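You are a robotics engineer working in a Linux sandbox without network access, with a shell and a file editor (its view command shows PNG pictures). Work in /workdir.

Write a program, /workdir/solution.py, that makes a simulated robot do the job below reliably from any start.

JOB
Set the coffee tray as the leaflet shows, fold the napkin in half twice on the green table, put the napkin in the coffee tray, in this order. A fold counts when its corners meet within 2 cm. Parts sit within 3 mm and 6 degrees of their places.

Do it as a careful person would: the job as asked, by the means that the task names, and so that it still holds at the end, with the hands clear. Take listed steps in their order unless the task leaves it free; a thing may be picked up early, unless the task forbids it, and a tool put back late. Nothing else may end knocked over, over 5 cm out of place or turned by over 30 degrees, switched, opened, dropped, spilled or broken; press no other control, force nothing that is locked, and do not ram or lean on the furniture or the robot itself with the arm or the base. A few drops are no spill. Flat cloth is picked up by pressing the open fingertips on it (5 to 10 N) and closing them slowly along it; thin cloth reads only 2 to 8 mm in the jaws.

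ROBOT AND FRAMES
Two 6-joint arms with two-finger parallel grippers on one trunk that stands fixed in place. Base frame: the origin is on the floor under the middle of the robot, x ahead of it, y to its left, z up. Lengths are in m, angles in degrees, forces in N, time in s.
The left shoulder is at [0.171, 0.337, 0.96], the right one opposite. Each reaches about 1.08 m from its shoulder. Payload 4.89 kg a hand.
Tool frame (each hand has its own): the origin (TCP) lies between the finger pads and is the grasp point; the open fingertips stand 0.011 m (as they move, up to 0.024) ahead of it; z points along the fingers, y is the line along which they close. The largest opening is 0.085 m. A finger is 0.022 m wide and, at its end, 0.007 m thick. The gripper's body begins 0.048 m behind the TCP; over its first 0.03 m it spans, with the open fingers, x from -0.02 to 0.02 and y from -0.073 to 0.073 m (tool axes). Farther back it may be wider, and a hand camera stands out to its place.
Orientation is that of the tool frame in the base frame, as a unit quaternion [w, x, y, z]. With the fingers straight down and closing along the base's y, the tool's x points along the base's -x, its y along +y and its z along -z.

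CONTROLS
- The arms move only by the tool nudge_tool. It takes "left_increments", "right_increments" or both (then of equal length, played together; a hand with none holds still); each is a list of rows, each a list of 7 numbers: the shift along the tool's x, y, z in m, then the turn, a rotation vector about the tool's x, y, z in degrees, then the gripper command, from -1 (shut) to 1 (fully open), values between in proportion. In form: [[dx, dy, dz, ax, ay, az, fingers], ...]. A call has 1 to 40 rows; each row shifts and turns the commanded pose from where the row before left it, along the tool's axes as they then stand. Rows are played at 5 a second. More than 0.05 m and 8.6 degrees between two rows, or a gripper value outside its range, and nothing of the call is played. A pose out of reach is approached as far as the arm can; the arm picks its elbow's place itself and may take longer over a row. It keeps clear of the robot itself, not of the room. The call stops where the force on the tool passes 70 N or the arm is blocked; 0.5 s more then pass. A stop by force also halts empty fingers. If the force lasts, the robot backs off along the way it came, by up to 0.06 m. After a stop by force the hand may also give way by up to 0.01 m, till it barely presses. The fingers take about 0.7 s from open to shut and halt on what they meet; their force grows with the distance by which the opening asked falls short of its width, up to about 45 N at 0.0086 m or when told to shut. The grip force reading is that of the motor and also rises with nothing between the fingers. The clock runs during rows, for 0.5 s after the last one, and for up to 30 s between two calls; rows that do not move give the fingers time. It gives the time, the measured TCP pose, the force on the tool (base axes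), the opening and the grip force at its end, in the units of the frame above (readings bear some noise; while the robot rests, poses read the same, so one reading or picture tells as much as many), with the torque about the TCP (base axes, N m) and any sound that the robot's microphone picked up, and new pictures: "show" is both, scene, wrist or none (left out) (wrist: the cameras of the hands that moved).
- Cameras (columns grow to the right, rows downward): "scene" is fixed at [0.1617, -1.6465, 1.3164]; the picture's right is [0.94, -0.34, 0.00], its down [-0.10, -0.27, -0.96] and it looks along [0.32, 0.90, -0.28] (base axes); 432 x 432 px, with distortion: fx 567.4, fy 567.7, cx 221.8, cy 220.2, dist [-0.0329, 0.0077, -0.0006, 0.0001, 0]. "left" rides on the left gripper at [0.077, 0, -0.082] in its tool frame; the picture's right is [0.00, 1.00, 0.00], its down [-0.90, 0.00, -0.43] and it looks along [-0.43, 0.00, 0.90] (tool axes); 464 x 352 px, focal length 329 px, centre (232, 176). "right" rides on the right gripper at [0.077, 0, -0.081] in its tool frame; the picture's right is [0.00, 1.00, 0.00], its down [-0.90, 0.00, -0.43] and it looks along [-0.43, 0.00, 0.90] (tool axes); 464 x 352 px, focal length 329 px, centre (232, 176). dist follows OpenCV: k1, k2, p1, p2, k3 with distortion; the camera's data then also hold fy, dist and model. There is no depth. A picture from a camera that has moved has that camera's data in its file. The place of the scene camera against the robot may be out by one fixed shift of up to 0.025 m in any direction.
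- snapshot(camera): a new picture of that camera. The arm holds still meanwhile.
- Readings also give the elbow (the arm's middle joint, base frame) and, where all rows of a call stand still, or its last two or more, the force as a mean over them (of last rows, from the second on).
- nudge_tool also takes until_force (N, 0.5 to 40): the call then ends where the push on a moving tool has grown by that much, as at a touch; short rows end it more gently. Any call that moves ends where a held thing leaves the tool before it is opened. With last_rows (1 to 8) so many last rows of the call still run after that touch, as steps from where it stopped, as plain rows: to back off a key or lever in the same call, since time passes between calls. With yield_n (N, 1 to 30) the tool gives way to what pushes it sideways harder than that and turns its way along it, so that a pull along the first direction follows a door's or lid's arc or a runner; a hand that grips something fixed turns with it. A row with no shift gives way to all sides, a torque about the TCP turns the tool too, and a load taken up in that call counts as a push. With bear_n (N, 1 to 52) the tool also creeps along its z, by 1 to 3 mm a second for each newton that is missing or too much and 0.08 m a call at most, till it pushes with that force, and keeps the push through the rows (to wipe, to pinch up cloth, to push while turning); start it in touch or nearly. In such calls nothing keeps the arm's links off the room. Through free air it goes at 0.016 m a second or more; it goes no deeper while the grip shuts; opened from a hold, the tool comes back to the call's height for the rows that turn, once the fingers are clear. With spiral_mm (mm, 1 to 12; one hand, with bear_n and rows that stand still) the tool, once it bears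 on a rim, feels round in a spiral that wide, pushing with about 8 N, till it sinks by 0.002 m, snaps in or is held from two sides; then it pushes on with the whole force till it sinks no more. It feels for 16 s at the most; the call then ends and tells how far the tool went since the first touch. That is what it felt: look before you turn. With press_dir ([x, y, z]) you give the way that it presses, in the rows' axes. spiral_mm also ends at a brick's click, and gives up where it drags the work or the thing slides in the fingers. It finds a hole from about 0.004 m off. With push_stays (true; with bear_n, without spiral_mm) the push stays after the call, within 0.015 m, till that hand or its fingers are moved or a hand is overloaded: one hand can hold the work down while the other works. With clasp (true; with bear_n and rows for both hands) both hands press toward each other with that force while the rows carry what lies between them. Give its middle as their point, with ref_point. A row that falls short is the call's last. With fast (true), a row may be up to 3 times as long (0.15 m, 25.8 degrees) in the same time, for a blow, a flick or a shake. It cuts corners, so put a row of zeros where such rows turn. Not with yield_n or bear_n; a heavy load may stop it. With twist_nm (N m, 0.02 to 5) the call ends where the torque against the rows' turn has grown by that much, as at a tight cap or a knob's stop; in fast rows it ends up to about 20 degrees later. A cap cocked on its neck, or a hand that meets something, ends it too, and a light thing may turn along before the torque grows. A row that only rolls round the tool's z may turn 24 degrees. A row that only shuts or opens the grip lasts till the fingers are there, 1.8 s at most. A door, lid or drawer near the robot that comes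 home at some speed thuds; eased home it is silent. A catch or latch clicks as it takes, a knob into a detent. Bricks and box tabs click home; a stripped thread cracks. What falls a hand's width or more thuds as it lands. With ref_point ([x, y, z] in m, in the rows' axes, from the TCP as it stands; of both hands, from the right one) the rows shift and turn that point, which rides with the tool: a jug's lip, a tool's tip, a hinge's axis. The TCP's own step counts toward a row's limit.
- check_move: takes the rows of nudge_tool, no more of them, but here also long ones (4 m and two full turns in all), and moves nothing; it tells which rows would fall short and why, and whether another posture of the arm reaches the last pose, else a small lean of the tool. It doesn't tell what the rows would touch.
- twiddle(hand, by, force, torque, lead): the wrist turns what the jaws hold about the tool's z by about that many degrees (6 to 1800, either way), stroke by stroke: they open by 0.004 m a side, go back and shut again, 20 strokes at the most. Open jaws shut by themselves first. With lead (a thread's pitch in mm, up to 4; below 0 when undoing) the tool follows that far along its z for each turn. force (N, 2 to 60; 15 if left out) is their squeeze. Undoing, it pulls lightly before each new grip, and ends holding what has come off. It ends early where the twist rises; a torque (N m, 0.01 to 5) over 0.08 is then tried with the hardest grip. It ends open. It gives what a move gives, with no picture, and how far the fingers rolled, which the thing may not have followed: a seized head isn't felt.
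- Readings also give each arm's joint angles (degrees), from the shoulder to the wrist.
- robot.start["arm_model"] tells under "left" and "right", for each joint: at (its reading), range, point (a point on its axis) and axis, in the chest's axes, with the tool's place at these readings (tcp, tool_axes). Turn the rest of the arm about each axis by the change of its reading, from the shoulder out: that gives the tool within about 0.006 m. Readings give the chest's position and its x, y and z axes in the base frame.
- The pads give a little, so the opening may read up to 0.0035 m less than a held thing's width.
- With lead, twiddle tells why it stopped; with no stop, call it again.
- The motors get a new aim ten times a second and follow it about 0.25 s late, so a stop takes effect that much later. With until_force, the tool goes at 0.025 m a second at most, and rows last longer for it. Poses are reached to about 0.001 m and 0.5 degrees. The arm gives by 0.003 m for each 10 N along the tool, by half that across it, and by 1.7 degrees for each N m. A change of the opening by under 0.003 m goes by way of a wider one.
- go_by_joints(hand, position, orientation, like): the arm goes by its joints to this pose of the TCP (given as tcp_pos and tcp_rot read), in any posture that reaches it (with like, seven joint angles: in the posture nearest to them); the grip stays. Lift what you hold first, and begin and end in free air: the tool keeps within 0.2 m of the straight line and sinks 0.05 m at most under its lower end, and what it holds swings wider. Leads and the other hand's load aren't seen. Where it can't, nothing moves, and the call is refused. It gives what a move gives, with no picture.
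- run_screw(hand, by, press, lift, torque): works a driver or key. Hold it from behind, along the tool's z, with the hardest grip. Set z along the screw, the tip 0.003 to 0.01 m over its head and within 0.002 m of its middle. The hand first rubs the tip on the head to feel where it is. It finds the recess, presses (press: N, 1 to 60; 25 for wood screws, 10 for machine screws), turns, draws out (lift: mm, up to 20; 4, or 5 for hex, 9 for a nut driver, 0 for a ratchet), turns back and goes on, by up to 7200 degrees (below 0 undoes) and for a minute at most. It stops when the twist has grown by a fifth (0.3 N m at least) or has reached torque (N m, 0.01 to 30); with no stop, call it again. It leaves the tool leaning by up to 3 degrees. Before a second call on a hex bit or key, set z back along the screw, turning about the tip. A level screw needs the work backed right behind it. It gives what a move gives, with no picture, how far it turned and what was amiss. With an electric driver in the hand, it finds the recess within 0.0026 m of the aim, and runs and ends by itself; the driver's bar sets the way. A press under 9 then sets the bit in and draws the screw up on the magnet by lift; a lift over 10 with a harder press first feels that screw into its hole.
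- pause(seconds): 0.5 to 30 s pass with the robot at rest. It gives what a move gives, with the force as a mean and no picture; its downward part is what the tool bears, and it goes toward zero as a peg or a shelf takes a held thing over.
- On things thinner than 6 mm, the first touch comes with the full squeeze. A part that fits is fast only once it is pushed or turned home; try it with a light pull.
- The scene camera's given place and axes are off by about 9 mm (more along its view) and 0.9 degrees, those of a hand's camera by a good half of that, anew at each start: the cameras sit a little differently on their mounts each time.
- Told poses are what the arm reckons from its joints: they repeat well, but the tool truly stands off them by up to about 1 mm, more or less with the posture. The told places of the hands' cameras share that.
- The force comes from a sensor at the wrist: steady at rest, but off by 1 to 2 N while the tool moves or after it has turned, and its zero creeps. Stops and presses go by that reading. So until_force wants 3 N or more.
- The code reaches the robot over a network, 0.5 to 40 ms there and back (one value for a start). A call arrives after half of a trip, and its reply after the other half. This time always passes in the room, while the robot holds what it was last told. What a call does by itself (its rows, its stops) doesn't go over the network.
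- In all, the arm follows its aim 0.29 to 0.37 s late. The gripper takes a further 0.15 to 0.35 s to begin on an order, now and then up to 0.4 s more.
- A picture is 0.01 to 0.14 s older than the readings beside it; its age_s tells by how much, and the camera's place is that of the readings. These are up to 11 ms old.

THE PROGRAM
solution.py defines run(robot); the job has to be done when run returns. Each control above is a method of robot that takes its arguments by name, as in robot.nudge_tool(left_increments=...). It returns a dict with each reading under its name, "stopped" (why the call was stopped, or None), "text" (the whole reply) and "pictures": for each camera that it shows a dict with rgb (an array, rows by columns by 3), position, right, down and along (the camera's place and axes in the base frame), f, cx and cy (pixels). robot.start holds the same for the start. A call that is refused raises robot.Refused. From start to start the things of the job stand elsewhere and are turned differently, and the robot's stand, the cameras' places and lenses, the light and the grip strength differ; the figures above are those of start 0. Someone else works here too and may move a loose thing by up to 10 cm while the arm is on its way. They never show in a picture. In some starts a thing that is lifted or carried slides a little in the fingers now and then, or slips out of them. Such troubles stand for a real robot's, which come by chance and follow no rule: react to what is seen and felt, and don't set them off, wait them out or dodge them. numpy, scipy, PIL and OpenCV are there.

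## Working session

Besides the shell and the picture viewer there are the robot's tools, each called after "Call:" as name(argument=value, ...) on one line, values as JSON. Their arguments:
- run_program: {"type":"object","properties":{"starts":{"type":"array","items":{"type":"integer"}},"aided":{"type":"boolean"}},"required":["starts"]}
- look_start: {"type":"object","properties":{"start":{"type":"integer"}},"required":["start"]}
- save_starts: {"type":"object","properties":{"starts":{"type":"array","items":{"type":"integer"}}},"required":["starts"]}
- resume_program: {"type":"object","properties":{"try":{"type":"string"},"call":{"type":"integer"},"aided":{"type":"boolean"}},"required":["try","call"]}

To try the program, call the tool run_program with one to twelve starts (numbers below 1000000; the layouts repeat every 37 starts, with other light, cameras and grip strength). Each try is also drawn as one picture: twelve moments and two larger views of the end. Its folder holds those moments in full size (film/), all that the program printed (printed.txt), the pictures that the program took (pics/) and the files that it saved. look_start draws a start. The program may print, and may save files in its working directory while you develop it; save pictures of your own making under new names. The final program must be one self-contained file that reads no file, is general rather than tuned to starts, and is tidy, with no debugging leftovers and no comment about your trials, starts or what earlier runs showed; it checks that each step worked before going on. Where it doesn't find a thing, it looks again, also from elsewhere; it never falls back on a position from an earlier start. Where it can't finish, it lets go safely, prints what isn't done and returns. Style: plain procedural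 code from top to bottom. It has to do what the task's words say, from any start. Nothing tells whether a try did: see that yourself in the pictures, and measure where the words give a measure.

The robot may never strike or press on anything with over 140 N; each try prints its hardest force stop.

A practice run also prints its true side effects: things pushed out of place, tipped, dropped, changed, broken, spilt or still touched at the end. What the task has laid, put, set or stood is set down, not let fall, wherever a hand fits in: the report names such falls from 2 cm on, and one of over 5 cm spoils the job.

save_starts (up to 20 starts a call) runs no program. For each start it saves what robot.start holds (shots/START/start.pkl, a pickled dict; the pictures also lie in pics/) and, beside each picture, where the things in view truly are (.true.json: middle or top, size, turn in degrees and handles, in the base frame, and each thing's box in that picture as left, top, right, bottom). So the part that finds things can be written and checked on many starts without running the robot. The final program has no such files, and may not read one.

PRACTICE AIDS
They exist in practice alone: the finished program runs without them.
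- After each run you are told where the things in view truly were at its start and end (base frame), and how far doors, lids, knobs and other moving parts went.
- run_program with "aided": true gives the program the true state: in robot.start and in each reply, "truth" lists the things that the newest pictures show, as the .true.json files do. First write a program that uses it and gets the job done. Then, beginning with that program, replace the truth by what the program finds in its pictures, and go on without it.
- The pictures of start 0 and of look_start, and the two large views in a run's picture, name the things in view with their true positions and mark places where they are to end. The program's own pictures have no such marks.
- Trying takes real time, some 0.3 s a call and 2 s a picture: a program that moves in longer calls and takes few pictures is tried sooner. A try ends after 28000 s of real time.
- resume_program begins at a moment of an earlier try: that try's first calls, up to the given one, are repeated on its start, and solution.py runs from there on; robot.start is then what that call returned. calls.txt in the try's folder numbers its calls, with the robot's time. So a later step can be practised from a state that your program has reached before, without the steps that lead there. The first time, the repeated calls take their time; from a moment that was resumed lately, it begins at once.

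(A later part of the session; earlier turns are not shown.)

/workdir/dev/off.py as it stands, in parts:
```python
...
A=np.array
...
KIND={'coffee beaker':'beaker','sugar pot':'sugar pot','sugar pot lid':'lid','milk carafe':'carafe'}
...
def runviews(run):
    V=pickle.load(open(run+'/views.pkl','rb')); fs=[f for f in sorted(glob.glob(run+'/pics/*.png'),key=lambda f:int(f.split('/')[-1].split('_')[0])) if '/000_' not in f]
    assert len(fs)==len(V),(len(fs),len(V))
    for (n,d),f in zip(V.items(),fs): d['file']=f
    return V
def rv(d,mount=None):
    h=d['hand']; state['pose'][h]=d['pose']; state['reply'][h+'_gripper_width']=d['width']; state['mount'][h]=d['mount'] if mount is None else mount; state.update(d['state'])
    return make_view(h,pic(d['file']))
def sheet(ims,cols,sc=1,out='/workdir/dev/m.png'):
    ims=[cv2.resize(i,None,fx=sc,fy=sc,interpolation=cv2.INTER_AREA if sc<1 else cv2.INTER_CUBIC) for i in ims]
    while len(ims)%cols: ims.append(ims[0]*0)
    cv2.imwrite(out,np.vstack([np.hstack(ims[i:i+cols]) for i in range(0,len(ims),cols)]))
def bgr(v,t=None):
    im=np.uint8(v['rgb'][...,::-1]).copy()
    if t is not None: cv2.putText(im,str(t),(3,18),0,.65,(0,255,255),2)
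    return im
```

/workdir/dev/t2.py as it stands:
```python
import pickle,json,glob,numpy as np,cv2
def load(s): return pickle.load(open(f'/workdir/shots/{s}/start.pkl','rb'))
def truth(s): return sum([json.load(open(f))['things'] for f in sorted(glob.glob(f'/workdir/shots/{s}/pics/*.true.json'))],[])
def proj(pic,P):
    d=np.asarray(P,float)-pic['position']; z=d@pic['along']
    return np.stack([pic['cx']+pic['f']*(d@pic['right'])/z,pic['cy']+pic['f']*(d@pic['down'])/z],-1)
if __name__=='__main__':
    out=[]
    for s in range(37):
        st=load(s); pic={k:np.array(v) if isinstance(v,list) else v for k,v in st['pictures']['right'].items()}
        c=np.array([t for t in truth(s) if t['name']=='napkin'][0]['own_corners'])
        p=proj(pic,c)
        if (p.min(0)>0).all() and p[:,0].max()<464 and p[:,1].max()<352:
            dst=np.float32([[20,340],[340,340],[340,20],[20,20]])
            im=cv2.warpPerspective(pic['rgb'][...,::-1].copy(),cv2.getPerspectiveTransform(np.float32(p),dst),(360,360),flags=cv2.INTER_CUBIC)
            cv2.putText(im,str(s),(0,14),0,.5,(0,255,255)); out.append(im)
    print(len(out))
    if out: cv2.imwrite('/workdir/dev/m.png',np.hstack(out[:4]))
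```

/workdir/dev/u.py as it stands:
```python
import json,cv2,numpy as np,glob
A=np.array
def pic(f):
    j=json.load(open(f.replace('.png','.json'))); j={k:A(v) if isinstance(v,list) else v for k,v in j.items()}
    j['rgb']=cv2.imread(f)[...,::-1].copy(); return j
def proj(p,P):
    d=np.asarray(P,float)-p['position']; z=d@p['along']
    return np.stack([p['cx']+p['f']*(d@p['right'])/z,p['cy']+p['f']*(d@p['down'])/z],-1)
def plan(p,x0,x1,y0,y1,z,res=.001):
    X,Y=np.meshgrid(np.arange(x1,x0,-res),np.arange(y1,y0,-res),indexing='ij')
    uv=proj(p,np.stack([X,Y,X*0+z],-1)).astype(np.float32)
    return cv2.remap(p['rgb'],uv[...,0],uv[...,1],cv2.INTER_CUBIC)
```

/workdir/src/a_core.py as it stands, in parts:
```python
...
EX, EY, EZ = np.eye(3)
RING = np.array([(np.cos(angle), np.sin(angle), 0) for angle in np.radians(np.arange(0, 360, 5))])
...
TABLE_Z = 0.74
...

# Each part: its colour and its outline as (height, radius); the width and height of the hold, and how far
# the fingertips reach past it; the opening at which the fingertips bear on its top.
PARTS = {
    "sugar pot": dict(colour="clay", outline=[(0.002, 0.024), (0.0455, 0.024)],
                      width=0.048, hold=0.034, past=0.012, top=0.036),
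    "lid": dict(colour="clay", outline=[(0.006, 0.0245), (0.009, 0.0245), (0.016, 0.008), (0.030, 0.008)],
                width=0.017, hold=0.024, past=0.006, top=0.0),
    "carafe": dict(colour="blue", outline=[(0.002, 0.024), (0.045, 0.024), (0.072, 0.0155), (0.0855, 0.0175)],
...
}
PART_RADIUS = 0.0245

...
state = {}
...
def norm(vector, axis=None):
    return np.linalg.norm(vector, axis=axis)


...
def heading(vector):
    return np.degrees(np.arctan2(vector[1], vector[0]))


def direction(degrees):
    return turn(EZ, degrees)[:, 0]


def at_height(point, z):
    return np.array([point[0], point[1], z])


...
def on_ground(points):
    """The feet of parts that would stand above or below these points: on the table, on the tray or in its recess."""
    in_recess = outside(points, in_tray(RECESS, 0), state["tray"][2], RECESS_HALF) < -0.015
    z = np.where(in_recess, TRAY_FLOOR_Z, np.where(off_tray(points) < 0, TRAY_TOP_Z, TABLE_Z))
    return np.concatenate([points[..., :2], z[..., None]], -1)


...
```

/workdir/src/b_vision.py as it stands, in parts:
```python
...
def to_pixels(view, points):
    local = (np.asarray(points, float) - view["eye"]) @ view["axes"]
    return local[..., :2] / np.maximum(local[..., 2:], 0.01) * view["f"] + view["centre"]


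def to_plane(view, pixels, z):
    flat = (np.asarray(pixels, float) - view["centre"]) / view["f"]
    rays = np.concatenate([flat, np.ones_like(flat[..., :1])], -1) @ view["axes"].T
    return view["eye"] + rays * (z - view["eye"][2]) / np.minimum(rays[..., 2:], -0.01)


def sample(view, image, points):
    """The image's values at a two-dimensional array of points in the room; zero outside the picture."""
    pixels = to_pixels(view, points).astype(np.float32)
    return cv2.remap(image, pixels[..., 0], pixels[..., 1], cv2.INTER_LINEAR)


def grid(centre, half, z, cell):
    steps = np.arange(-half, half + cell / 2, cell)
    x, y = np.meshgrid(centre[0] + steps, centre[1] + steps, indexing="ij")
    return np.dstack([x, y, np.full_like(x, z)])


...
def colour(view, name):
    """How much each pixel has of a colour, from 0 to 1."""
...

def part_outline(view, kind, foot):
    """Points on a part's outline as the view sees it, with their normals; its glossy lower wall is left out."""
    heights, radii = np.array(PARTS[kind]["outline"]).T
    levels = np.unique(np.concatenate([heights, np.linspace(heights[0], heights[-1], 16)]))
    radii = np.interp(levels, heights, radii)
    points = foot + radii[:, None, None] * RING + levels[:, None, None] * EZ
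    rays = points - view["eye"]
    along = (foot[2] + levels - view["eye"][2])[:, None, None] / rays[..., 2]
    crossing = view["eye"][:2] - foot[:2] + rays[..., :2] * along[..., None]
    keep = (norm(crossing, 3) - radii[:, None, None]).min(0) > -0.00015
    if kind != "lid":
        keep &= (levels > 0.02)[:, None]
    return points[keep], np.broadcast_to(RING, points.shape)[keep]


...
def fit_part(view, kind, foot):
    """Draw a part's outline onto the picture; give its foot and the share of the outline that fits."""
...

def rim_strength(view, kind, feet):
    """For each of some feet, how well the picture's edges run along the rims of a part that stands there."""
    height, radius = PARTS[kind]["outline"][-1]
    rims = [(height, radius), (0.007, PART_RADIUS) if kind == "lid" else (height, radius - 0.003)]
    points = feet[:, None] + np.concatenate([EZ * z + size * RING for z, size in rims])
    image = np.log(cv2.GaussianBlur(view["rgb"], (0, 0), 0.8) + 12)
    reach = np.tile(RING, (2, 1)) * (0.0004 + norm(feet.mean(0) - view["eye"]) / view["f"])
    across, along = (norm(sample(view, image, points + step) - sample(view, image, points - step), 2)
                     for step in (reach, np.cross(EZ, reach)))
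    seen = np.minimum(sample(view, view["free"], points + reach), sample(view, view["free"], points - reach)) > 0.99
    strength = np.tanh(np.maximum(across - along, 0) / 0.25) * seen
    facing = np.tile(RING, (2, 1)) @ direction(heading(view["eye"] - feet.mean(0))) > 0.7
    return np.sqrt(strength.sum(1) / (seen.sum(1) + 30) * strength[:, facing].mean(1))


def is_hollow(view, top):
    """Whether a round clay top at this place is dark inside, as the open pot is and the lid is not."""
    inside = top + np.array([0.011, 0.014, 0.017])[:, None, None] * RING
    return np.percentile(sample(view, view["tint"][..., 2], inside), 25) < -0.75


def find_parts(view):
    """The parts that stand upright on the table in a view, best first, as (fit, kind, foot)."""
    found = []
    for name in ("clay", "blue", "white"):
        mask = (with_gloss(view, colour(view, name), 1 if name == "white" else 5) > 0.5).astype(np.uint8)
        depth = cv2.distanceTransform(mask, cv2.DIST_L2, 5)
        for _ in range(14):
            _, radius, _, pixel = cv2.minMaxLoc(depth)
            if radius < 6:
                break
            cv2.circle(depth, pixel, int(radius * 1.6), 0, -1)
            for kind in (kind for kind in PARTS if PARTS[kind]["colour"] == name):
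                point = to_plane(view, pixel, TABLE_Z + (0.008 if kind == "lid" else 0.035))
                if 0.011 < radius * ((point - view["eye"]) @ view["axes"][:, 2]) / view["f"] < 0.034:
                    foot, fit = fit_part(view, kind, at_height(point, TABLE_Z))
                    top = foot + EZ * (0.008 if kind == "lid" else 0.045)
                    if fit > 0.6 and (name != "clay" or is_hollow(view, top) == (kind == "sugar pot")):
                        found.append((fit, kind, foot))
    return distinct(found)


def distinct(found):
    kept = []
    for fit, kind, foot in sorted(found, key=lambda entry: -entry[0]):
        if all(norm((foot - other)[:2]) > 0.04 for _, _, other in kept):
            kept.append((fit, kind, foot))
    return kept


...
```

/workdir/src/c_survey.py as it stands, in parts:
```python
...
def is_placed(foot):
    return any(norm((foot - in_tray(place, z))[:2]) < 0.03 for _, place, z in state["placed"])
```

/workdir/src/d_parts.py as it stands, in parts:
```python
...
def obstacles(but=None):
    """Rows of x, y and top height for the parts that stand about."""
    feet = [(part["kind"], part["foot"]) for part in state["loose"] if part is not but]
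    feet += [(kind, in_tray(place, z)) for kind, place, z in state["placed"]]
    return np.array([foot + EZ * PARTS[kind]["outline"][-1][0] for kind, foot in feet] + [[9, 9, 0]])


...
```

```bash
cd /workdir && for s in 0 3 4 2; do echo == $s; grep -E "RES (ERR|LOST|SLID|put|press|insert|spiral|not|end)" runs/024_start$s/log.txt | cut -c1-330; done; for s in 9 22; do echo == $s; grep -E "RES (ERR|LOST|SLID|press|insert|spiral|not)" runs/024_start$s/log.txt | cut -c1-100; done
```

```text
== 0
RES put beaker [ 0.7599 -0.1114  0.74  ] 50
RES put beaker [0.7599 0.0286 0.74  ] 71
RES put beaker [ 0.6969 -0.4296  0.758 ] 111
RES put sugar pot [ 0.8699 -0.1614  0.74  ] 132
RES put lid [ 0.7871 -0.3297  0.746 ] 174
RES put carafe [ 0.8169 -0.4398  0.746 ] 216
RES insert sugar pot -1.0 [0.4, 0.2, 0.5]
RES end sugar pot ([0.833, -0.272, 0.769], 0, [0.746, 0.792]) [0.759, -0.38, 0.749] -90.0
RES press sugar pot 0.4 [0.3, -0.2, 1.8] stopped in row 10 (right hand): the force on the tool changed by as much as was asked; the commanded pose now lies on the row's line, as far along as the tool got
RES end sugar pot ([0.833, -0.272, 0.769], 0, [0.746, 0.792]) [0.759, -0.38, 0.749] -90.0
RES insert lid 3.5 [0.4, -0.4, 0.8]
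RES spiral lid -1.5 stopped in row 5 (right hand): it sank and bears again, or is held from two sides; the commanded pose is now the measured one
RES end lid ([0.833, -0.272, 0.8], 0, [0.785, 0.815]) [0.759, -0.38, 0.749] -90.0
RES press lid -0.5 [0.1, 0.3, 1.4] stopped in row 10 (right hand): the force on the tool changed by as much as was asked; the commanded pose now lies on the row's line, as far along as the tool got
RES end lid ([0.833, -0.272, 0.8], 0, [0.785, 0.815]) [0.759, -0.38, 0.749] -90.0
RES insert carafe 6.8 [0.6, 0.1, 1.2]
RES spiral carafe 0.1 stopped in row 5 (right hand): it sank and bears again, or is held from two sides; the commanded pose is now the measured one
RES end carafe ([0.743, -0.271, 0.789], 0, [0.746, 0.832]) [0.759, -0.379, 0.749] -90.0
RES press carafe 0.8 [0.0, 0.4, 1.2] stopped in row 10 (right hand): the force on the tool changed by as much as was asked; the commanded pose now lies on the row's line, as far along as the tool got
RES end carafe ([0.743, -0.271, 0.789], 0, [0.746, 0.832]) [0.759, -0.379, 0.749] -90.0
RES not there beaker 1.0 [ 0.747 -0.429  0.758] [ 0.6966 -0.4296  0.758 ]
RES ERR RuntimeError('no beaker was found standing on the table') ['    set_tray()', '    ~~~~~~~~^^', '  File "solution.py", line 919, in set_tray', '    raise RuntimeError(f"no {kind} was found standing on the table")', 'RuntimeError: no beaker was found standing on the table']
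== 3
RES put beaker [ 0.7496 -0.1809  0.74  ] 50
RES put beaker [ 0.8189 -0.4918  0.746 ] 73
RES put beaker [ 0.7496 -0.0409  0.74  ] 94
RES put sugar pot [ 0.8596 -0.2309  0.74  ] 132
RES put lid [ 0.7892 -0.3817  0.746 ] 174
RES put carafe [ 0.6989 -0.4815  0.758 ] 216
RES insert sugar pot -0.4 [0.5, 0.4, 0.1]
RES end sugar pot ([0.835, -0.323, 0.769], 0, [0.746, 0.792]) [0.76, -0.43, 0.749] -90.0
RES press sugar pot 0.7 [-1.2, -0.8, 1.5] stopped in row 10 (right hand): the force on the tool changed by as much as was asked; the commanded pose now lies on the row's line, as far along as the tool got
RES end sugar pot ([0.835, -0.323, 0.769], 0, [0.746, 0.792]) [0.76, -0.43, 0.749] -90.0
RES insert lid 0.1 [1.6, -0.3, 1.8]
RES end lid ([0.835, -0.324, 0.8], 0, [0.785, 0.815]) [0.76, -0.43, 0.749] -90.0
RES press lid -0.5 [-2.3, -0.2, 11.1] None
RES end lid ([0.835, -0.324, 0.8], 0, [0.785, 0.815]) [0.76, -0.43, 0.749] -90.0
RES not there carafe 1.0 [ 0.757 -0.477  0.758] [ 0.6988 -0.4816  0.758 ]
RES ERR RuntimeError('no carafe was found standing on the table') ['    set_tray()', '    ~~~~~~~~^^', '  File "solution.py", line 919, in set_tray', '    raise RuntimeError(f"no {kind} was found standing on the table")', 'RuntimeError: no carafe was found standing on the table']
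== 4
RES put beaker [ 0.6979 -0.0323  0.74  ] 50
RES put beaker [0.6979 0.1077 0.74  ] 71
RES put sugar pot [ 0.7874 -0.2289  0.746 ] 94
RES put lid [ 0.8079 -0.0823  0.74  ] 134
RES put beaker [ 0.8174 -0.3389  0.746 ] 174
RES put carafe [ 0.6974 -0.3288  0.758 ] 216
RES insert sugar pot 11.8 [0.7, 0.6, 0.9]
RES spiral sugar pot 6.6 stopped in row 5 (right hand): it sank and bears again, or is held from two sides; the commanded pose is now the measured one
RES end sugar pot ([0.834, -0.168, 0.772], 9, [0.744, 0.8]) [0.759, -0.278, 0.749] -90.0
RES press sugar pot 0.8 [-0.4, -0.8, 1.7] stopped in row 10 (right hand): the force on the tool changed by as much as was asked; the commanded pose now lies on the row's line, as far along as the tool got
RES end sugar pot ([0.834, -0.17, 0.769], 0, [0.746, 0.792]) [0.759, -0.278, 0.749] -90.0
RES insert lid 6.5 [-0.4, -1.2, 1.2]
RES spiral lid -0.3 stopped in row 5 (right hand): it sank and bears again, or is held from two sides; the commanded pose is now the measured one
RES end lid ([0.831, -0.169, 0.8], 0, [0.785, 0.815]) [0.758, -0.278, 0.749] -89.0
RES press lid -0.3 [-2.5, -0.6, 11.3] None
RES end lid ([0.831, -0.169, 0.8], 0, [0.785, 0.815]) [0.758, -0.278, 0.749] -89.0
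RES not there carafe 1.0 [ 0.754 -0.326  0.758] [ 0.6973 -0.329   0.758 ]
RES ERR RuntimeError('no carafe was found standing on the table') ['    set_tray()', '    ~~~~~~~~^^', '  File "solution.py", line 919, in set_tray', '    raise RuntimeError(f"no {kind} was found standing on the table")', 'RuntimeError: no carafe was found standing on the table']
== 2
RES LOST beaker [0.731 0.297 0.782] None
RES put beaker [ 0.8411 -0.2317  0.746 ] 83
RES put beaker [ 0.7339 -0.0294  0.74  ] 121
RES put lid [ 0.871  -0.3417  0.746 ] 162
RES put carafe [ 0.8439 -0.0794  0.74  ] 212
RES insert sugar pot 6.9 [0.0, 0.0, -0.7]
RES spiral sugar pot -0.1 None
RES end sugar pot ([0.887, -0.173, 0.769], 0, [0.746, 0.792]) [0.809, -0.279, 0.749] -91.0
RES press sugar pot 0.9 [-0.8, 0.0, 2.0] stopped in row 10 (right hand): the force on the tool changed by as much as was asked; the commanded pose now lies on the row's line, as far along as the tool got
RES end sugar pot ([0.887, -0.173, 0.769], 0, [0.746, 0.792]) [0.809, -0.279, 0.749] -91.0
RES ERR RuntimeError('no lid was found standing on the table') ['    set_tray()', '    ~~~~~~~~^^', '  File "solution.py", line 919, in set_tray', '    raise RuntimeError(f"no {kind} was found standing on the table")', 'RuntimeError: no lid was found standing on the table']
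== 9
RES insert sugar pot 6.4 [0.1, 0.6, -0.3]
RES spiral sugar pot -0.7 stopped in row 5 (right hand): it sank and bears again, or is held from tw
RES press sugar pot 1.3 [-0.6, 0.0, 1.4] stopped in row 10 (right hand): the force on the tool chang
RES insert lid -0.7 [-0.4, 0.3, 0.4]
RES press lid 0.2 [-0.3, 0.0, 0.6] stopped in row 10 (right hand): the force on the tool changed by 
RES insert carafe -0.7 [0.1, 0.0, 1.2]
RES press carafe 1.6 [-0.5, 0.2, 1.4] stopped in row 10 (right hand): the force on the tool changed 
RES insert beaker 14.9 [1.9, 0.4, 0.2]
RES spiral beaker 8.1 None
RES press beaker 1.0 [-0.4, 0.0, 1.7] stopped in row 10 (right hand): the force on the tool changed 
RES insert beaker -1.1 [0.3, -0.1, 0.5]
RES press beaker 1.3 [-0.3, -0.1, 1.3] stopped in row 10 (right hand): the force on the tool changed
RES insert beaker 5.4 [-0.1, 0.0, -1.3]
RES spiral beaker -2.4 None
RES press beaker 1.1 [-0.2, -0.2, 1.5] stopped in row 10 (right hand): the force on the tool changed
== 22
RES insert sugar pot 12.2 [0.5, -0.4, 1.2]
RES spiral sugar pot 10.7 None
RES press sugar pot -0.2 [-2.4, -0.8, 11.7] None
RES insert lid 5.3 [0.4, -0.5, -0.1]
RES spiral lid -2.1 stopped in row 5 (right hand): it sank and bears again, or is held from two side
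RES press lid -1.1 [-2.4, -0.8, 9.9] None
RES insert carafe -0.7 [0.2, -0.8, 0.9]
RES press carafe 0.3 [-0.8, 0.1, 0.7] stopped in row 10 (right hand): the force on the tool changed 
RES insert beaker -0.6 [-0.2, 0.0, 1.0]
RES press beaker 0.2 [-0.2, -0.1, 1.3] stopped in row 10 (right hand): the force on the tool changed
RES insert beaker 10.6 [-1.4, 0.2, 0.8]
RES spiral beaker 3.8 stopped in row 5 (right hand): it sank and bears again, or is held from two si
RES press beaker 0.2 [-0.7, 0.0, 1.8] stopped in row 10 (right hand): the force on the tool changed 
RES insert beaker 7.1 [-0.1, -0.6, 0.5]
RES spiral beaker 0.4 stopped in row 5 (right hand): it sank and bears again, or is held from two si
RES press beaker 0.1 [0.1, 0.0, 0.8] stopped in row 10 (right hand): the force on the tool changed b
```

```bash
cd /workdir && cat > dev/t17.py <<'EOF'
exec(open('/workdir/dev/off.py').read())
import re
PD=[]
for run in sorted(glob.glob('runs/024_*')):
    V=runviews(run); ks=list(V)
    for l in open(run+'/log.txt'):
        m=re.match(r'RES put (.*) \[(.*)\] (\d+)',l)
        if not m: continue
        foot=A([float(x) for x in m[2].split()]); nx=[k for k in ks if k>int(m[3])][:3]
        for i,k in enumerate(nx):
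            c=[t for t in V[k]['truth'] if KIND.get(t['name'])==m[1]]
            if not c: continue
            t=min(c,key=lambda t:norm(A(t['centre'])-foot))
            PD.append(dict(run=run,n=k,i=i,d=V[k],kind=m[1],foot=at_height(t['centre'],t['foot_top_z'][0]),tilt=t['tilt']))
pickle.dump(PD,open('dev/pd.pkl','wb')); print(len(PD))
ims=[bgr(rv(e['d']),'%s %d %s'%(e['run'][5:],e['n'],e['tilt'])) for e in PD if e['run'][-1] in '03' and e['i']!=1]
sheet(ims,6,.55)
EOF
python dev/t17.py
```

```text
102
```

View /workdir/dev/m.png

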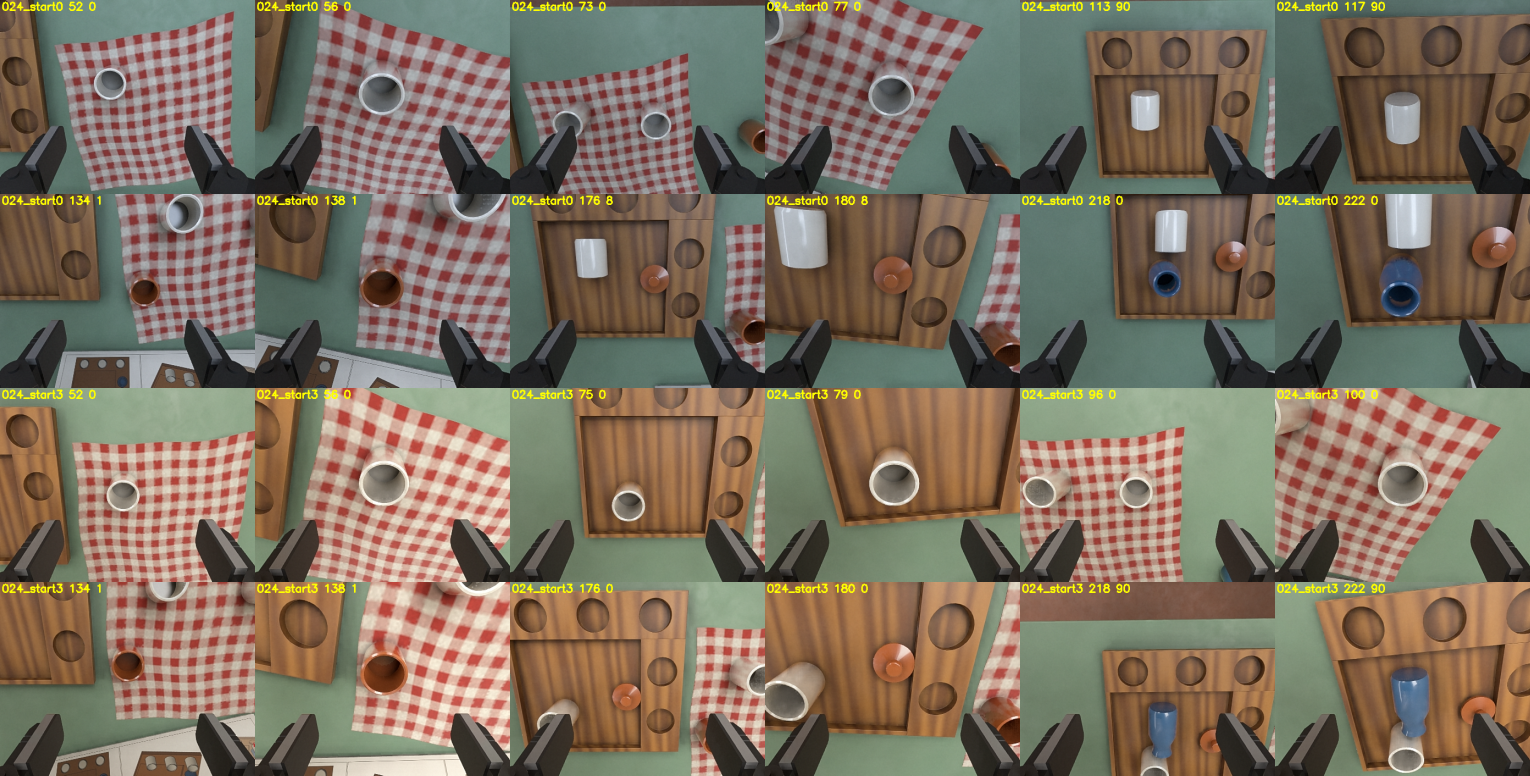

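```bash
cd /workdir && python - <<'EOF'
s=open('src/b_vision.py').read()
s=s.replace('''def is_hollow(''','''def search_part(view, kind, near, half):
    """Find an upright part about a place by its rims, whatever it stands on; give its foot and how clear it is."""
    height, radius = PARTS[kind]["outline"][-1]
    ring = EZ * 0.01 + 0.018 * RING if kind == "lid" else EZ * height + (radius - 0.002) * RING
    share = cv2.dilate(colour(view, PARTS[kind]["colour"]), np.ones((3, 3), np.uint8))
    for half, cell in ((half, 0.0015), (0.002, 0.00025)):
        feet = grid(near, half, near[2], cell).reshape(-1, 3)
        feet = on_ground(feet) if half > 0.02 else feet
        clear = rim_strength(view, kind, feet) * np.sqrt(sample(view, share, feet[:, None] + ring).mean(1))
        clear *= [not is_placed(foot) for foot in feet] if half > 0.02 else 1
        near = feet[clear.argmax()]
    return near, clear.max()


def is_hollow(''')
open('src/b_vision.py','w').write(s)
EOF
cat > dev/t18.py <<'EOF'
exec(open('/workdir/dev/off.py').read())
import time
PD=pickle.load(open('dev/pd.pkl','rb'))
from collections import defaultdict
E=defaultdict(list); rs=np.random.RandomState(0)
for e in PD:
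    v=rv(e['d']); k=e['kind']; t0=time.time()
    if e['i']==2: f,c=search_part(v,k,e['foot']+[*rs.uniform(-.005,.005,2),0],.018); g,fit=fit_part(v,k,e['foot']+[*rs.uniform(-.003,.003,2),0])
    else: f,c=search_part(v,k,e['foot']+[*rs.uniform(-.02,.02,2),0],.08); g,fit=f,0
    print(e['run'][5:],e['n'],e['i'],k,e['tilt'],((f-e['foot'])*1000).round(1),round(c,2),'| %s %.2f'%(((g-e['foot'])[:2]*1000).round(1),fit) if e['i']==2 else '') if e['i']==2 or norm(f-e['foot'])>.004 or c<.45 else 0
print(time.time()-t0)
EOF
python dev/t18.py
```

```text
024_start0 56 2 beaker 0 [-1.8  0.2  0. ] 0.88 | [ 2.9 -6.3] 0.28
024_start0 77 2 beaker 0 [-1.3  0.   0. ] 0.87 | [9.9 0.2] 0.48
024_start0 113 0 beaker 90 [-19.7   0.6   4. ] 0.46 
024_start0 115 1 beaker 90 [-22.4  -8.2   4. ] 0.46 
024_start0 117 2 beaker 90 [-12.5  -1.3   0. ] 0.26 | [ 6.4 -1.4] 1.00
024_start0 138 2 sugar pot 1 [-0.8 -0.1  0. ] 0.7 | [5.4 0.1] 0.68
024_start0 180 2 lid 8 [-0.1 -0.6  0. ] 0.64 | [-3.4 -1.2] 0.47
024_start0 222 2 carafe 0 [-1.3 -0.8  0. ] 0.87 | [-1.1 -0.8] 1.00
024_start2 89 2 beaker 0 [ 0.9 -0.7  0. ] 0.89 | [ 2.3 -5. ] 0.54
024_start2 127 2 beaker 0 [ 0.6 -1.4  0. ] 0.84 | [-11.4  -4.6] 0.11
024_start2 168 2 lid 0 [ 2.4 -0.8  0. ] 0.57 | [ 5.9 -5.1] 0.64
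024_start2 218 2 carafe 1 [ 1.3 -0.3  0. ] 0.83 | [ 2.8 -0. ] 0.92
024_start22 54 0 sugar pot 23 [15.7  3.3  3. ] 0.47 
024_start22 56 1 sugar pot 23 [15.3  2.4  3. ] 0.5 
024_start22 58 2 sugar pot 23 [-14.3   0.9   0. ] 0.32 | [13.   5.3] 0.62
024_start22 98 2 beaker 0 [1.8 0.9 0. ] 0.89 | [2.3 4.8] 0.60
024_start22 136 2 beaker 0 [1.3 1.5 0. ] 0.85 | [-1.5 -0.1] 0.31
024_start22 175 2 lid 0 [3.  1.5 0. ] 0.54 | [ 8.5 -1.3] 0.69
024_start22 214 2 carafe 1 [1.6 1.6 0. ] 0.83 | [3.1 1.6] 0.95
024_start22 254 2 beaker 0 [1.7 1.3 0. ] 0.9 | [ 2.4 -2.8] 0.52
024_start3 56 2 beaker 0 [-0.6 -0.8  0. ] 0.85 | [-5. -4.] 0.23
024_start3 79 2 beaker 0 [ 0.5 -1.6  0. ] 0.89 | [ 1.  -5.5] 0.59
024_start3 100 2 beaker 0 [-0.4 -0.8  0. ] 0.85 | [-3.7  6.5] 0.20
024_start3 138 2 sugar pot 1 [ 0.1 -1.1  0. ] 0.75 | [ 1.3 -4.6] 0.61
024_start3 180 2 lid 0 [ 1.8 -1.7  0. ] 0.66 | [ 3. -7.] 0.67
024_start3 218 0 carafe 90 [-48.8  -2.6   1. ] 0.42 
024_start3 220 1 carafe 90 [-44.9  -5.1   1. ] 0.41 
024_start3 222 2 carafe 90 [-4.5 -8.8  0. ] 0.15 | [-10.1  -0.7] 0.79
024_start4 56 2 beaker 0 [-2.4  1.7  0. ] 0.87 | [-18.8   2.9] 0.06
024_start4 77 2 beaker 0 [-2.9  1.9  0. ] 0.86 | [-9.2 -0.6] 0.35
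024_start4 100 2 sugar pot 9 [-1. -3.  0.] 0.81 | [3.2 5.8] 0.69
024_start4 140 2 lid 1 [-2.3  2.2  0. ] 0.58 | [ 0.2 -3.1] 0.61
024_start4 180 2 beaker 0 [-2.1  1.4  0. ] 0.9 | [-1.  -2.8] 0.54
024_start4 218 0 carafe 90 [-45.2   3.8   4. ] 0.37 
024_start4 220 1 carafe 90 [-47.7   0.2   4. ] 0.4 
024_start4 222 2 carafe 90 [ -2.2 -12.5   0. ] 0.15 | [-7.7  0.2] 0.94
024_start9 54 0 beaker 23 [-19.1   4.9  16. ] 0.47 
024_start9 56 1 beaker 23 [17.5  1.1  4. ] 0.48 
024_start9 58 2 beaker 23 [19.2 -0.2  0. ] 0.37 | [-13.9  -0.7] 0.49
024_start9 79 2 beaker 0 [-2.   1.4  0. ] 0.83 | [-8.3 -1.6] 0.32
024_start9 100 2 beaker 1 [-1.3  2.5  0. ] 0.85 | [ 5.4 -2.8] 0.39
024_start9 140 2 sugar pot 9 [ 0.2 -2.   0. ] 0.81 | [3.6 5.9] 0.61
024_start9 182 2 lid 0 [-0.1  1.   0. ] 0.65 | [-4.1  1.8] 0.78
024_start9 222 2 carafe 0 [-0.6  2.1  0. ] 0.81 | [-1.3  1.9] 0.95
0.07223320007324219
```

```bash
cd /workdir && cp -r src dev/src_v1 && python - <<'EOF'
s=open('src/b_vision.py').read()
a=s.index('def part_outline'); b=s.index('def distinct')
s=s[:a]+'''def rim_strength(view, kind, feet):
    """For each of some feet, how well the picture's edges run along the rims of a part that stands there."""
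    height, radius = PARTS[kind]["height"], PARTS[kind]["mouth"]
    rims = [(height, radius), (0.007, PART_RADIUS) if kind == "lid" else (height, radius - 0.003)]
    points = feet[:, None] + np.concatenate([EZ * z + size * RING for z, size in rims])
    image = np.log(cv2.GaussianBlur(view["rgb"], (0, 0), 0.8) + 12)
    reach = np.tile(RING, (2, 1)) * (0.0004 + norm(feet.mean(0) - view["eye"]) / view["f"])
    across, along = (norm(sample(view, image, points + step) - sample(view, image, points - step), 2)
                     for step in (reach, np.cross(EZ, reach)))
    seen = np.minimum(sample(view, view["free"], points + reach), sample(view, view["free"], points - reach)) > 0.99
    strength = np.tanh(np.maximum(across - along, 0) / 0.25) * seen
    facing = np.tile(RING, (2, 1)) @ direction(heading(view["eye"] - feet.mean(0))) > 0.7
    return np.sqrt(strength.sum(1) / (seen.sum(1) + 30) * strength[:, facing].mean(1))


def top_colour(view, kind, feet):
    """For each of some feet, how much of a part's colour lies where its top would be."""
    part = PARTS[kind]
    ring = EZ * 0.01 + 0.018 * RING[::3] if kind == "lid" else EZ * part["height"] + (part["mouth"] - 0.002) * RING[::3]
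    share = cv2.dilate(colour(view, part["colour"]), np.ones((3, 3), np.uint8))
    return np.concatenate([sample(view, share, some[:, None] + ring).mean(1)
                           for some in np.array_split(feet, len(feet) // 20000 + 1)])


def locate(view, kind, near, half):
    """Find an upright part about a place by its rims; give its foot and how clear it is."""
    for half, cell in ((half, 0.0015), (0.0015, 0.0003)):
        feet = grid(near, half, near[2], cell).reshape(-1, 3)
        clear = rim_strength(view, kind, feet) * np.sqrt(top_colour(view, kind, feet))
        near = feet[clear.argmax()]
    return near, clear.max()


def is_hollow(view, top):
    """Whether a round clay top at this place is dark inside, as the open pot is and the lid is not."""
    inside = top + np.array([0.011, 0.014, 0.017])[:, None, None] * RING
    return np.percentile(sample(view, view["tint"][..., 2], inside), 25) < -0.75


def find_parts(view, kinds):
    """The parts that stand upright in a view, best first, as (clearness, kind, foot)."""
    feet = on_ground(grid(to_plane(view, view["centre"], TABLE_Z), 0.33, TABLE_Z, 0.003).reshape(-1, 3))
    feet = feet[(feet[:, 0] > state["edge"]) & (feet[:, 0] < state["edge"] + 0.55)]
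    found = []
    for kind in set(kinds):
        share = top_colour(view, kind, feet)
        likely = feet[np.argsort(-share)[:min(4000, (share > 0.6).sum())]]
        strength = rim_strength(view, kind, likely) if len(likely) else []
        for _ in range(8):
            if max(strength, default=0) < 0.15:
                break
            foot, clear = locate(view, kind, likely[strength.argmax()], 0.003)
            strength[norm((likely - foot)[:, :2], 1) < 0.03] = 0
            top = foot + EZ * (0.008 if kind == "lid" else 0.045)
            if clear > 0.25 and (PARTS[kind]["colour"] != "clay" or is_hollow(view, top) == (kind == "sugar pot")):
                found.append((clear, kind, foot))
    return distinct(found)


'''+s[b:]
open('src/b_vision.py','w').write(s)
s=open('src/a_core.py').read()
a=s.index('# Each part: its colour'); b=s.index('PART_RADIUS =')
s=s[:a]+'''# Each part: its colour, its height and the radius of its top; the width and height of the hold, and how far
# the fingertips reach past it; the opening at which the fingertips bear on its top.
PARTS = {
    "sugar pot": dict(colour="clay", height=0.0455, mouth=0.024, width=0.048, hold=0.034, past=0.012, press=0.036),
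    "lid": dict(colour="clay", height=0.030, mouth=0.008, width=0.017, hold=0.024, past=0.006, press=0.0),
    "carafe": dict(colour="blue", height=0.0855, mouth=0.0175, width=0.048, hold=0.037, past=0.010, press=0.022),
    "beaker": dict(colour="white", height=0.0555, mouth=0.024, width=0.048, hold=0.038, past=0.015, press=0.036),
}
'''+s[b:]
open('src/a_core.py','w').write(s)
EOF
sed -i 's/\["outline"\]\[-1\]\[0\]/["height"]/g; s/\["top"\]/["press"]/' src/d_parts.py
cat > dev/t19.py <<'EOF'
exec(open('/workdir/dev/off.py').read())
import time,re
from multiprocessing import Pool
def job(run):
    V=runviews(run); out=[]
    for n,d in V.items():
        if 'edge' not in d['state'] or d['width']<.08: continue
        v=rv(d); dist=norm(to_plane(v,v['centre'],.74)-v['eye'])
        if dist<.385: continue
        T=[(KIND[t['name']],A(t['centre']),t['tilt']) for t in d['truth'] if t['name'] in KIND]
        t0=time.time(); F=find_parts(v,list(PARTS)); dt=time.time()-t0; used=set()
        for c,k,f in F:
            if is_placed(f): continue
            m=[(norm((f-p)[:2]),i) for i,(kk,p,tl) in enumerate(T) if kk==k and tl<10]
            if m and min(m)[0]<.008: out.append(('ok',k,c,min(m)[0],run,n,dt)); used.add(min(m)[1])
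            else: out.append(('false',k,c,f.round(3).tolist(),run,n,dt))
        for i,(k,p,tl) in enumerate(T):
            top=at_height(p,p[2]+PARTS[k]['height']/2)
            if i not in used and tl<10 and not is_placed(p) and sample(v,v['free'],(top+.024*RING)[None]).min()>.9: out.append(('miss',k,0,p.tolist(),run,n,dt))
    return out
if __name__=='__main__':
    R=sum(Pool(8).map(job,sorted(glob.glob('runs/02[1245]_*'))),[]); pickle.dump(R,open('dev/r19.pkl','wb'))
    for k in PARTS:
        o=A([r[2:4] for r in R if r[:2]==('ok',k)]); print(k,len(o),np.percentile(o,[0,2,10,50,100],axis=0).T.round(4).tolist())
        print('  false',sorted([round(r[2],2) for r in R if r[:2]==('false',k)])[::-1][:25],' miss',[(r[4][5:],r[5]) for r in R if r[:2]==('miss',k)][:14])
    print(np.mean([r[-1] for r in R]))
EOF
nproc; time python dev/t19.py
```

```text
2
sugar pot 53 [[0.6945, 0.6983, 0.7051, 0.793, 0.8428], [0.0003, 0.0003, 0.0008, 0.0016, 0.008]]
  false [np.float64(0.67), np.float64(0.66), np.float64(0.55), np.float64(0.54), np.float64(0.54), np.float64(0.53), np.float64(0.52), np.float64(0.52), np.float64(0.52), np.float64(0.52), np.float64(0.52), np.float64(0.52), np.float64(0.52), np.float64(0.52), np.float64(0.48), np.float64(0.36), np.float64(0.34)]  miss [('024_start4', 224)]
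lid 61 [[0.464, 0.4764, 0.5005, 0.6673, 0.7933], [0.0005, 0.0006, 0.0007, 0.0014, 0.0077]]
  false [np.float64(0.51)]  miss [('021_start17', 34), ('022_start4', 34), ('022_start8', 34)]
carafe 61 [[0.5324, 0.6528, 0.7765, 0.8434, 0.8965], [0.0006, 0.001, 0.0012, 0.0026, 0.006]]
  false [np.float64(0.54), np.float64(0.53), np.float64(0.52), np.float64(0.52), np.float64(0.52), np.float64(0.5), np.float64(0.48), np.float64(0.45), np.float64(0.44), np.float64(0.43), np.float64(0.42), np.float64(0.42), np.float64(0.41), np.float64(0.41), np.float64(0.4), np.float64(0.4), np.float64(0.4), np.float64(0.4), np.float64(0.4), np.float64(0.39), np.float64(0.38), np.float64(0.38), np.float64(0.38), np.float64(0.37), np.float64(0.37)]  miss []
beaker 226 [[0.4753, 0.6373, 0.7786, 0.8658, 0.9078], [0.0001, 0.0003, 0.0006, 0.0015, 0.0067]]
  false [np.float64(0.67), np.float64(0.63), np.float64(0.59), np.float64(0.58), np.float64(0.56), np.float64(0.54), np.float64(0.53), np.float64(0.53), np.float64(0.52), np.float64(0.52), np.float64(0.52), np.float64(0.51), np.float64(0.51), np.float64(0.51), np.float64(0.51), np.float64(0.51), np.float64(0.51), np.float64(0.51), np.float64(0.51), np.float64(0.51), np.float64(0.51), np.float64(0.51), np.float64(0.51), np.float64(0.51), np.float64(0.5)]  miss [('021_start3', 232)]
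1.8130559932043064
real	1m11.043s
user	1m43.830s
sys	0m15.444s
```

```bash
cd /workdir && cat > dev/t20.py <<'EOF'
exec(open('/workdir/dev/off.py').read())
import re
R=pickle.load(open('dev/r19.pkl','rb'))
ims=[]
for r in R:
    if (r[0]=='false' and (r[2]>.555 or r[1]=='lid')) or r[0]=='miss' or (r[0]=='ok' and r[2]<(.5 if r[1]=='lid' else .62)):
        v=rv(runviews(r[4])[r[5]]); im=bgr(v)
        if r[0]=='ok':
            t=[t for t in runviews(r[4])[r[5]]['truth'] if KIND.get(t['name'])==r[1]][0]; p=t['centre']
        else: p=r[3]
        q=to_pixels(v,at_height(p,.74+PARTS[r[1]]['height']*.8)); c=cv2.getRectSubPix(im,(90,90),tuple(q.tolist())); c=cv2.resize(c,None,fx=2,fy=2)
        cv2.putText(c,'%s %s %.2f'%(r[0],r[1],r[2]),(2,14),0,.5,(0,255,255),1); ims.append(c)
sheet(ims,8,1)
from collections import defaultdict
E=defaultdict(list)
for run in sorted(glob.glob('runs/02[24]_*')):
    V=runviews(run); last=None
    for l in open(run+'/log.txt'):
        m=re.match(r'  #(\d+) picture',l)
        if m: last=int(m[1])
        m=re.match(r'RES found (\S+) (.*?) \[(.*?)\]',l)
        if m and run<'runs/024':
            k=m[2]; f=A([*map(float,m[3].split()),.74]); v=rv(V[last]); t=min([t for t in V[last]['truth'] if KIND.get(t['name'])==k],key=lambda t:norm(t['centre']-f))
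            g,c=locate(v,k,f+[.004,-.003,0],.016); E[k].append((c,norm((g-t['centre'])[:2])*1000,norm((f-t['centre'])[:2])*1000,norm(g-f)*1000))
for k,v in E.items(): print(k,len(v),np.percentile(v,[0,5,50,95,100],axis=0).T.round(2).tolist())
EOF
python dev/t20.py
```

```text
sugar pot 23 [[0.77, 0.77, 0.8, 0.82, 0.83], [0.81, 1.03, 1.43, 3.05, 3.61], [0.72, 1.03, 1.5, 3.32, 3.45], [0.1, 0.1, 0.32, 0.5, 0.63]]
lid 22 [[0.59, 0.61, 0.65, 0.67, 0.67], [0.71, 0.72, 1.76, 3.45, 3.48], [0.1, 0.71, 2.24, 3.77, 3.83], [0.1, 0.33, 1.51, 1.58, 1.58]]
carafe 22 [[0.76, 0.76, 0.81, 0.83, 0.84], [0.64, 0.9, 1.66, 3.54, 3.9], [0.51, 0.61, 1.76, 3.28, 3.32], [0.32, 0.33, 0.91, 1.26, 1.81]]
beaker 56 [[0.86, 0.86, 0.89, 0.9, 0.9], [0.71, 0.8, 1.84, 3.67, 3.91], [0.4, 0.62, 1.96, 3.5, 3.82], [0.1, 0.26, 0.32, 0.72, 0.72]]
```

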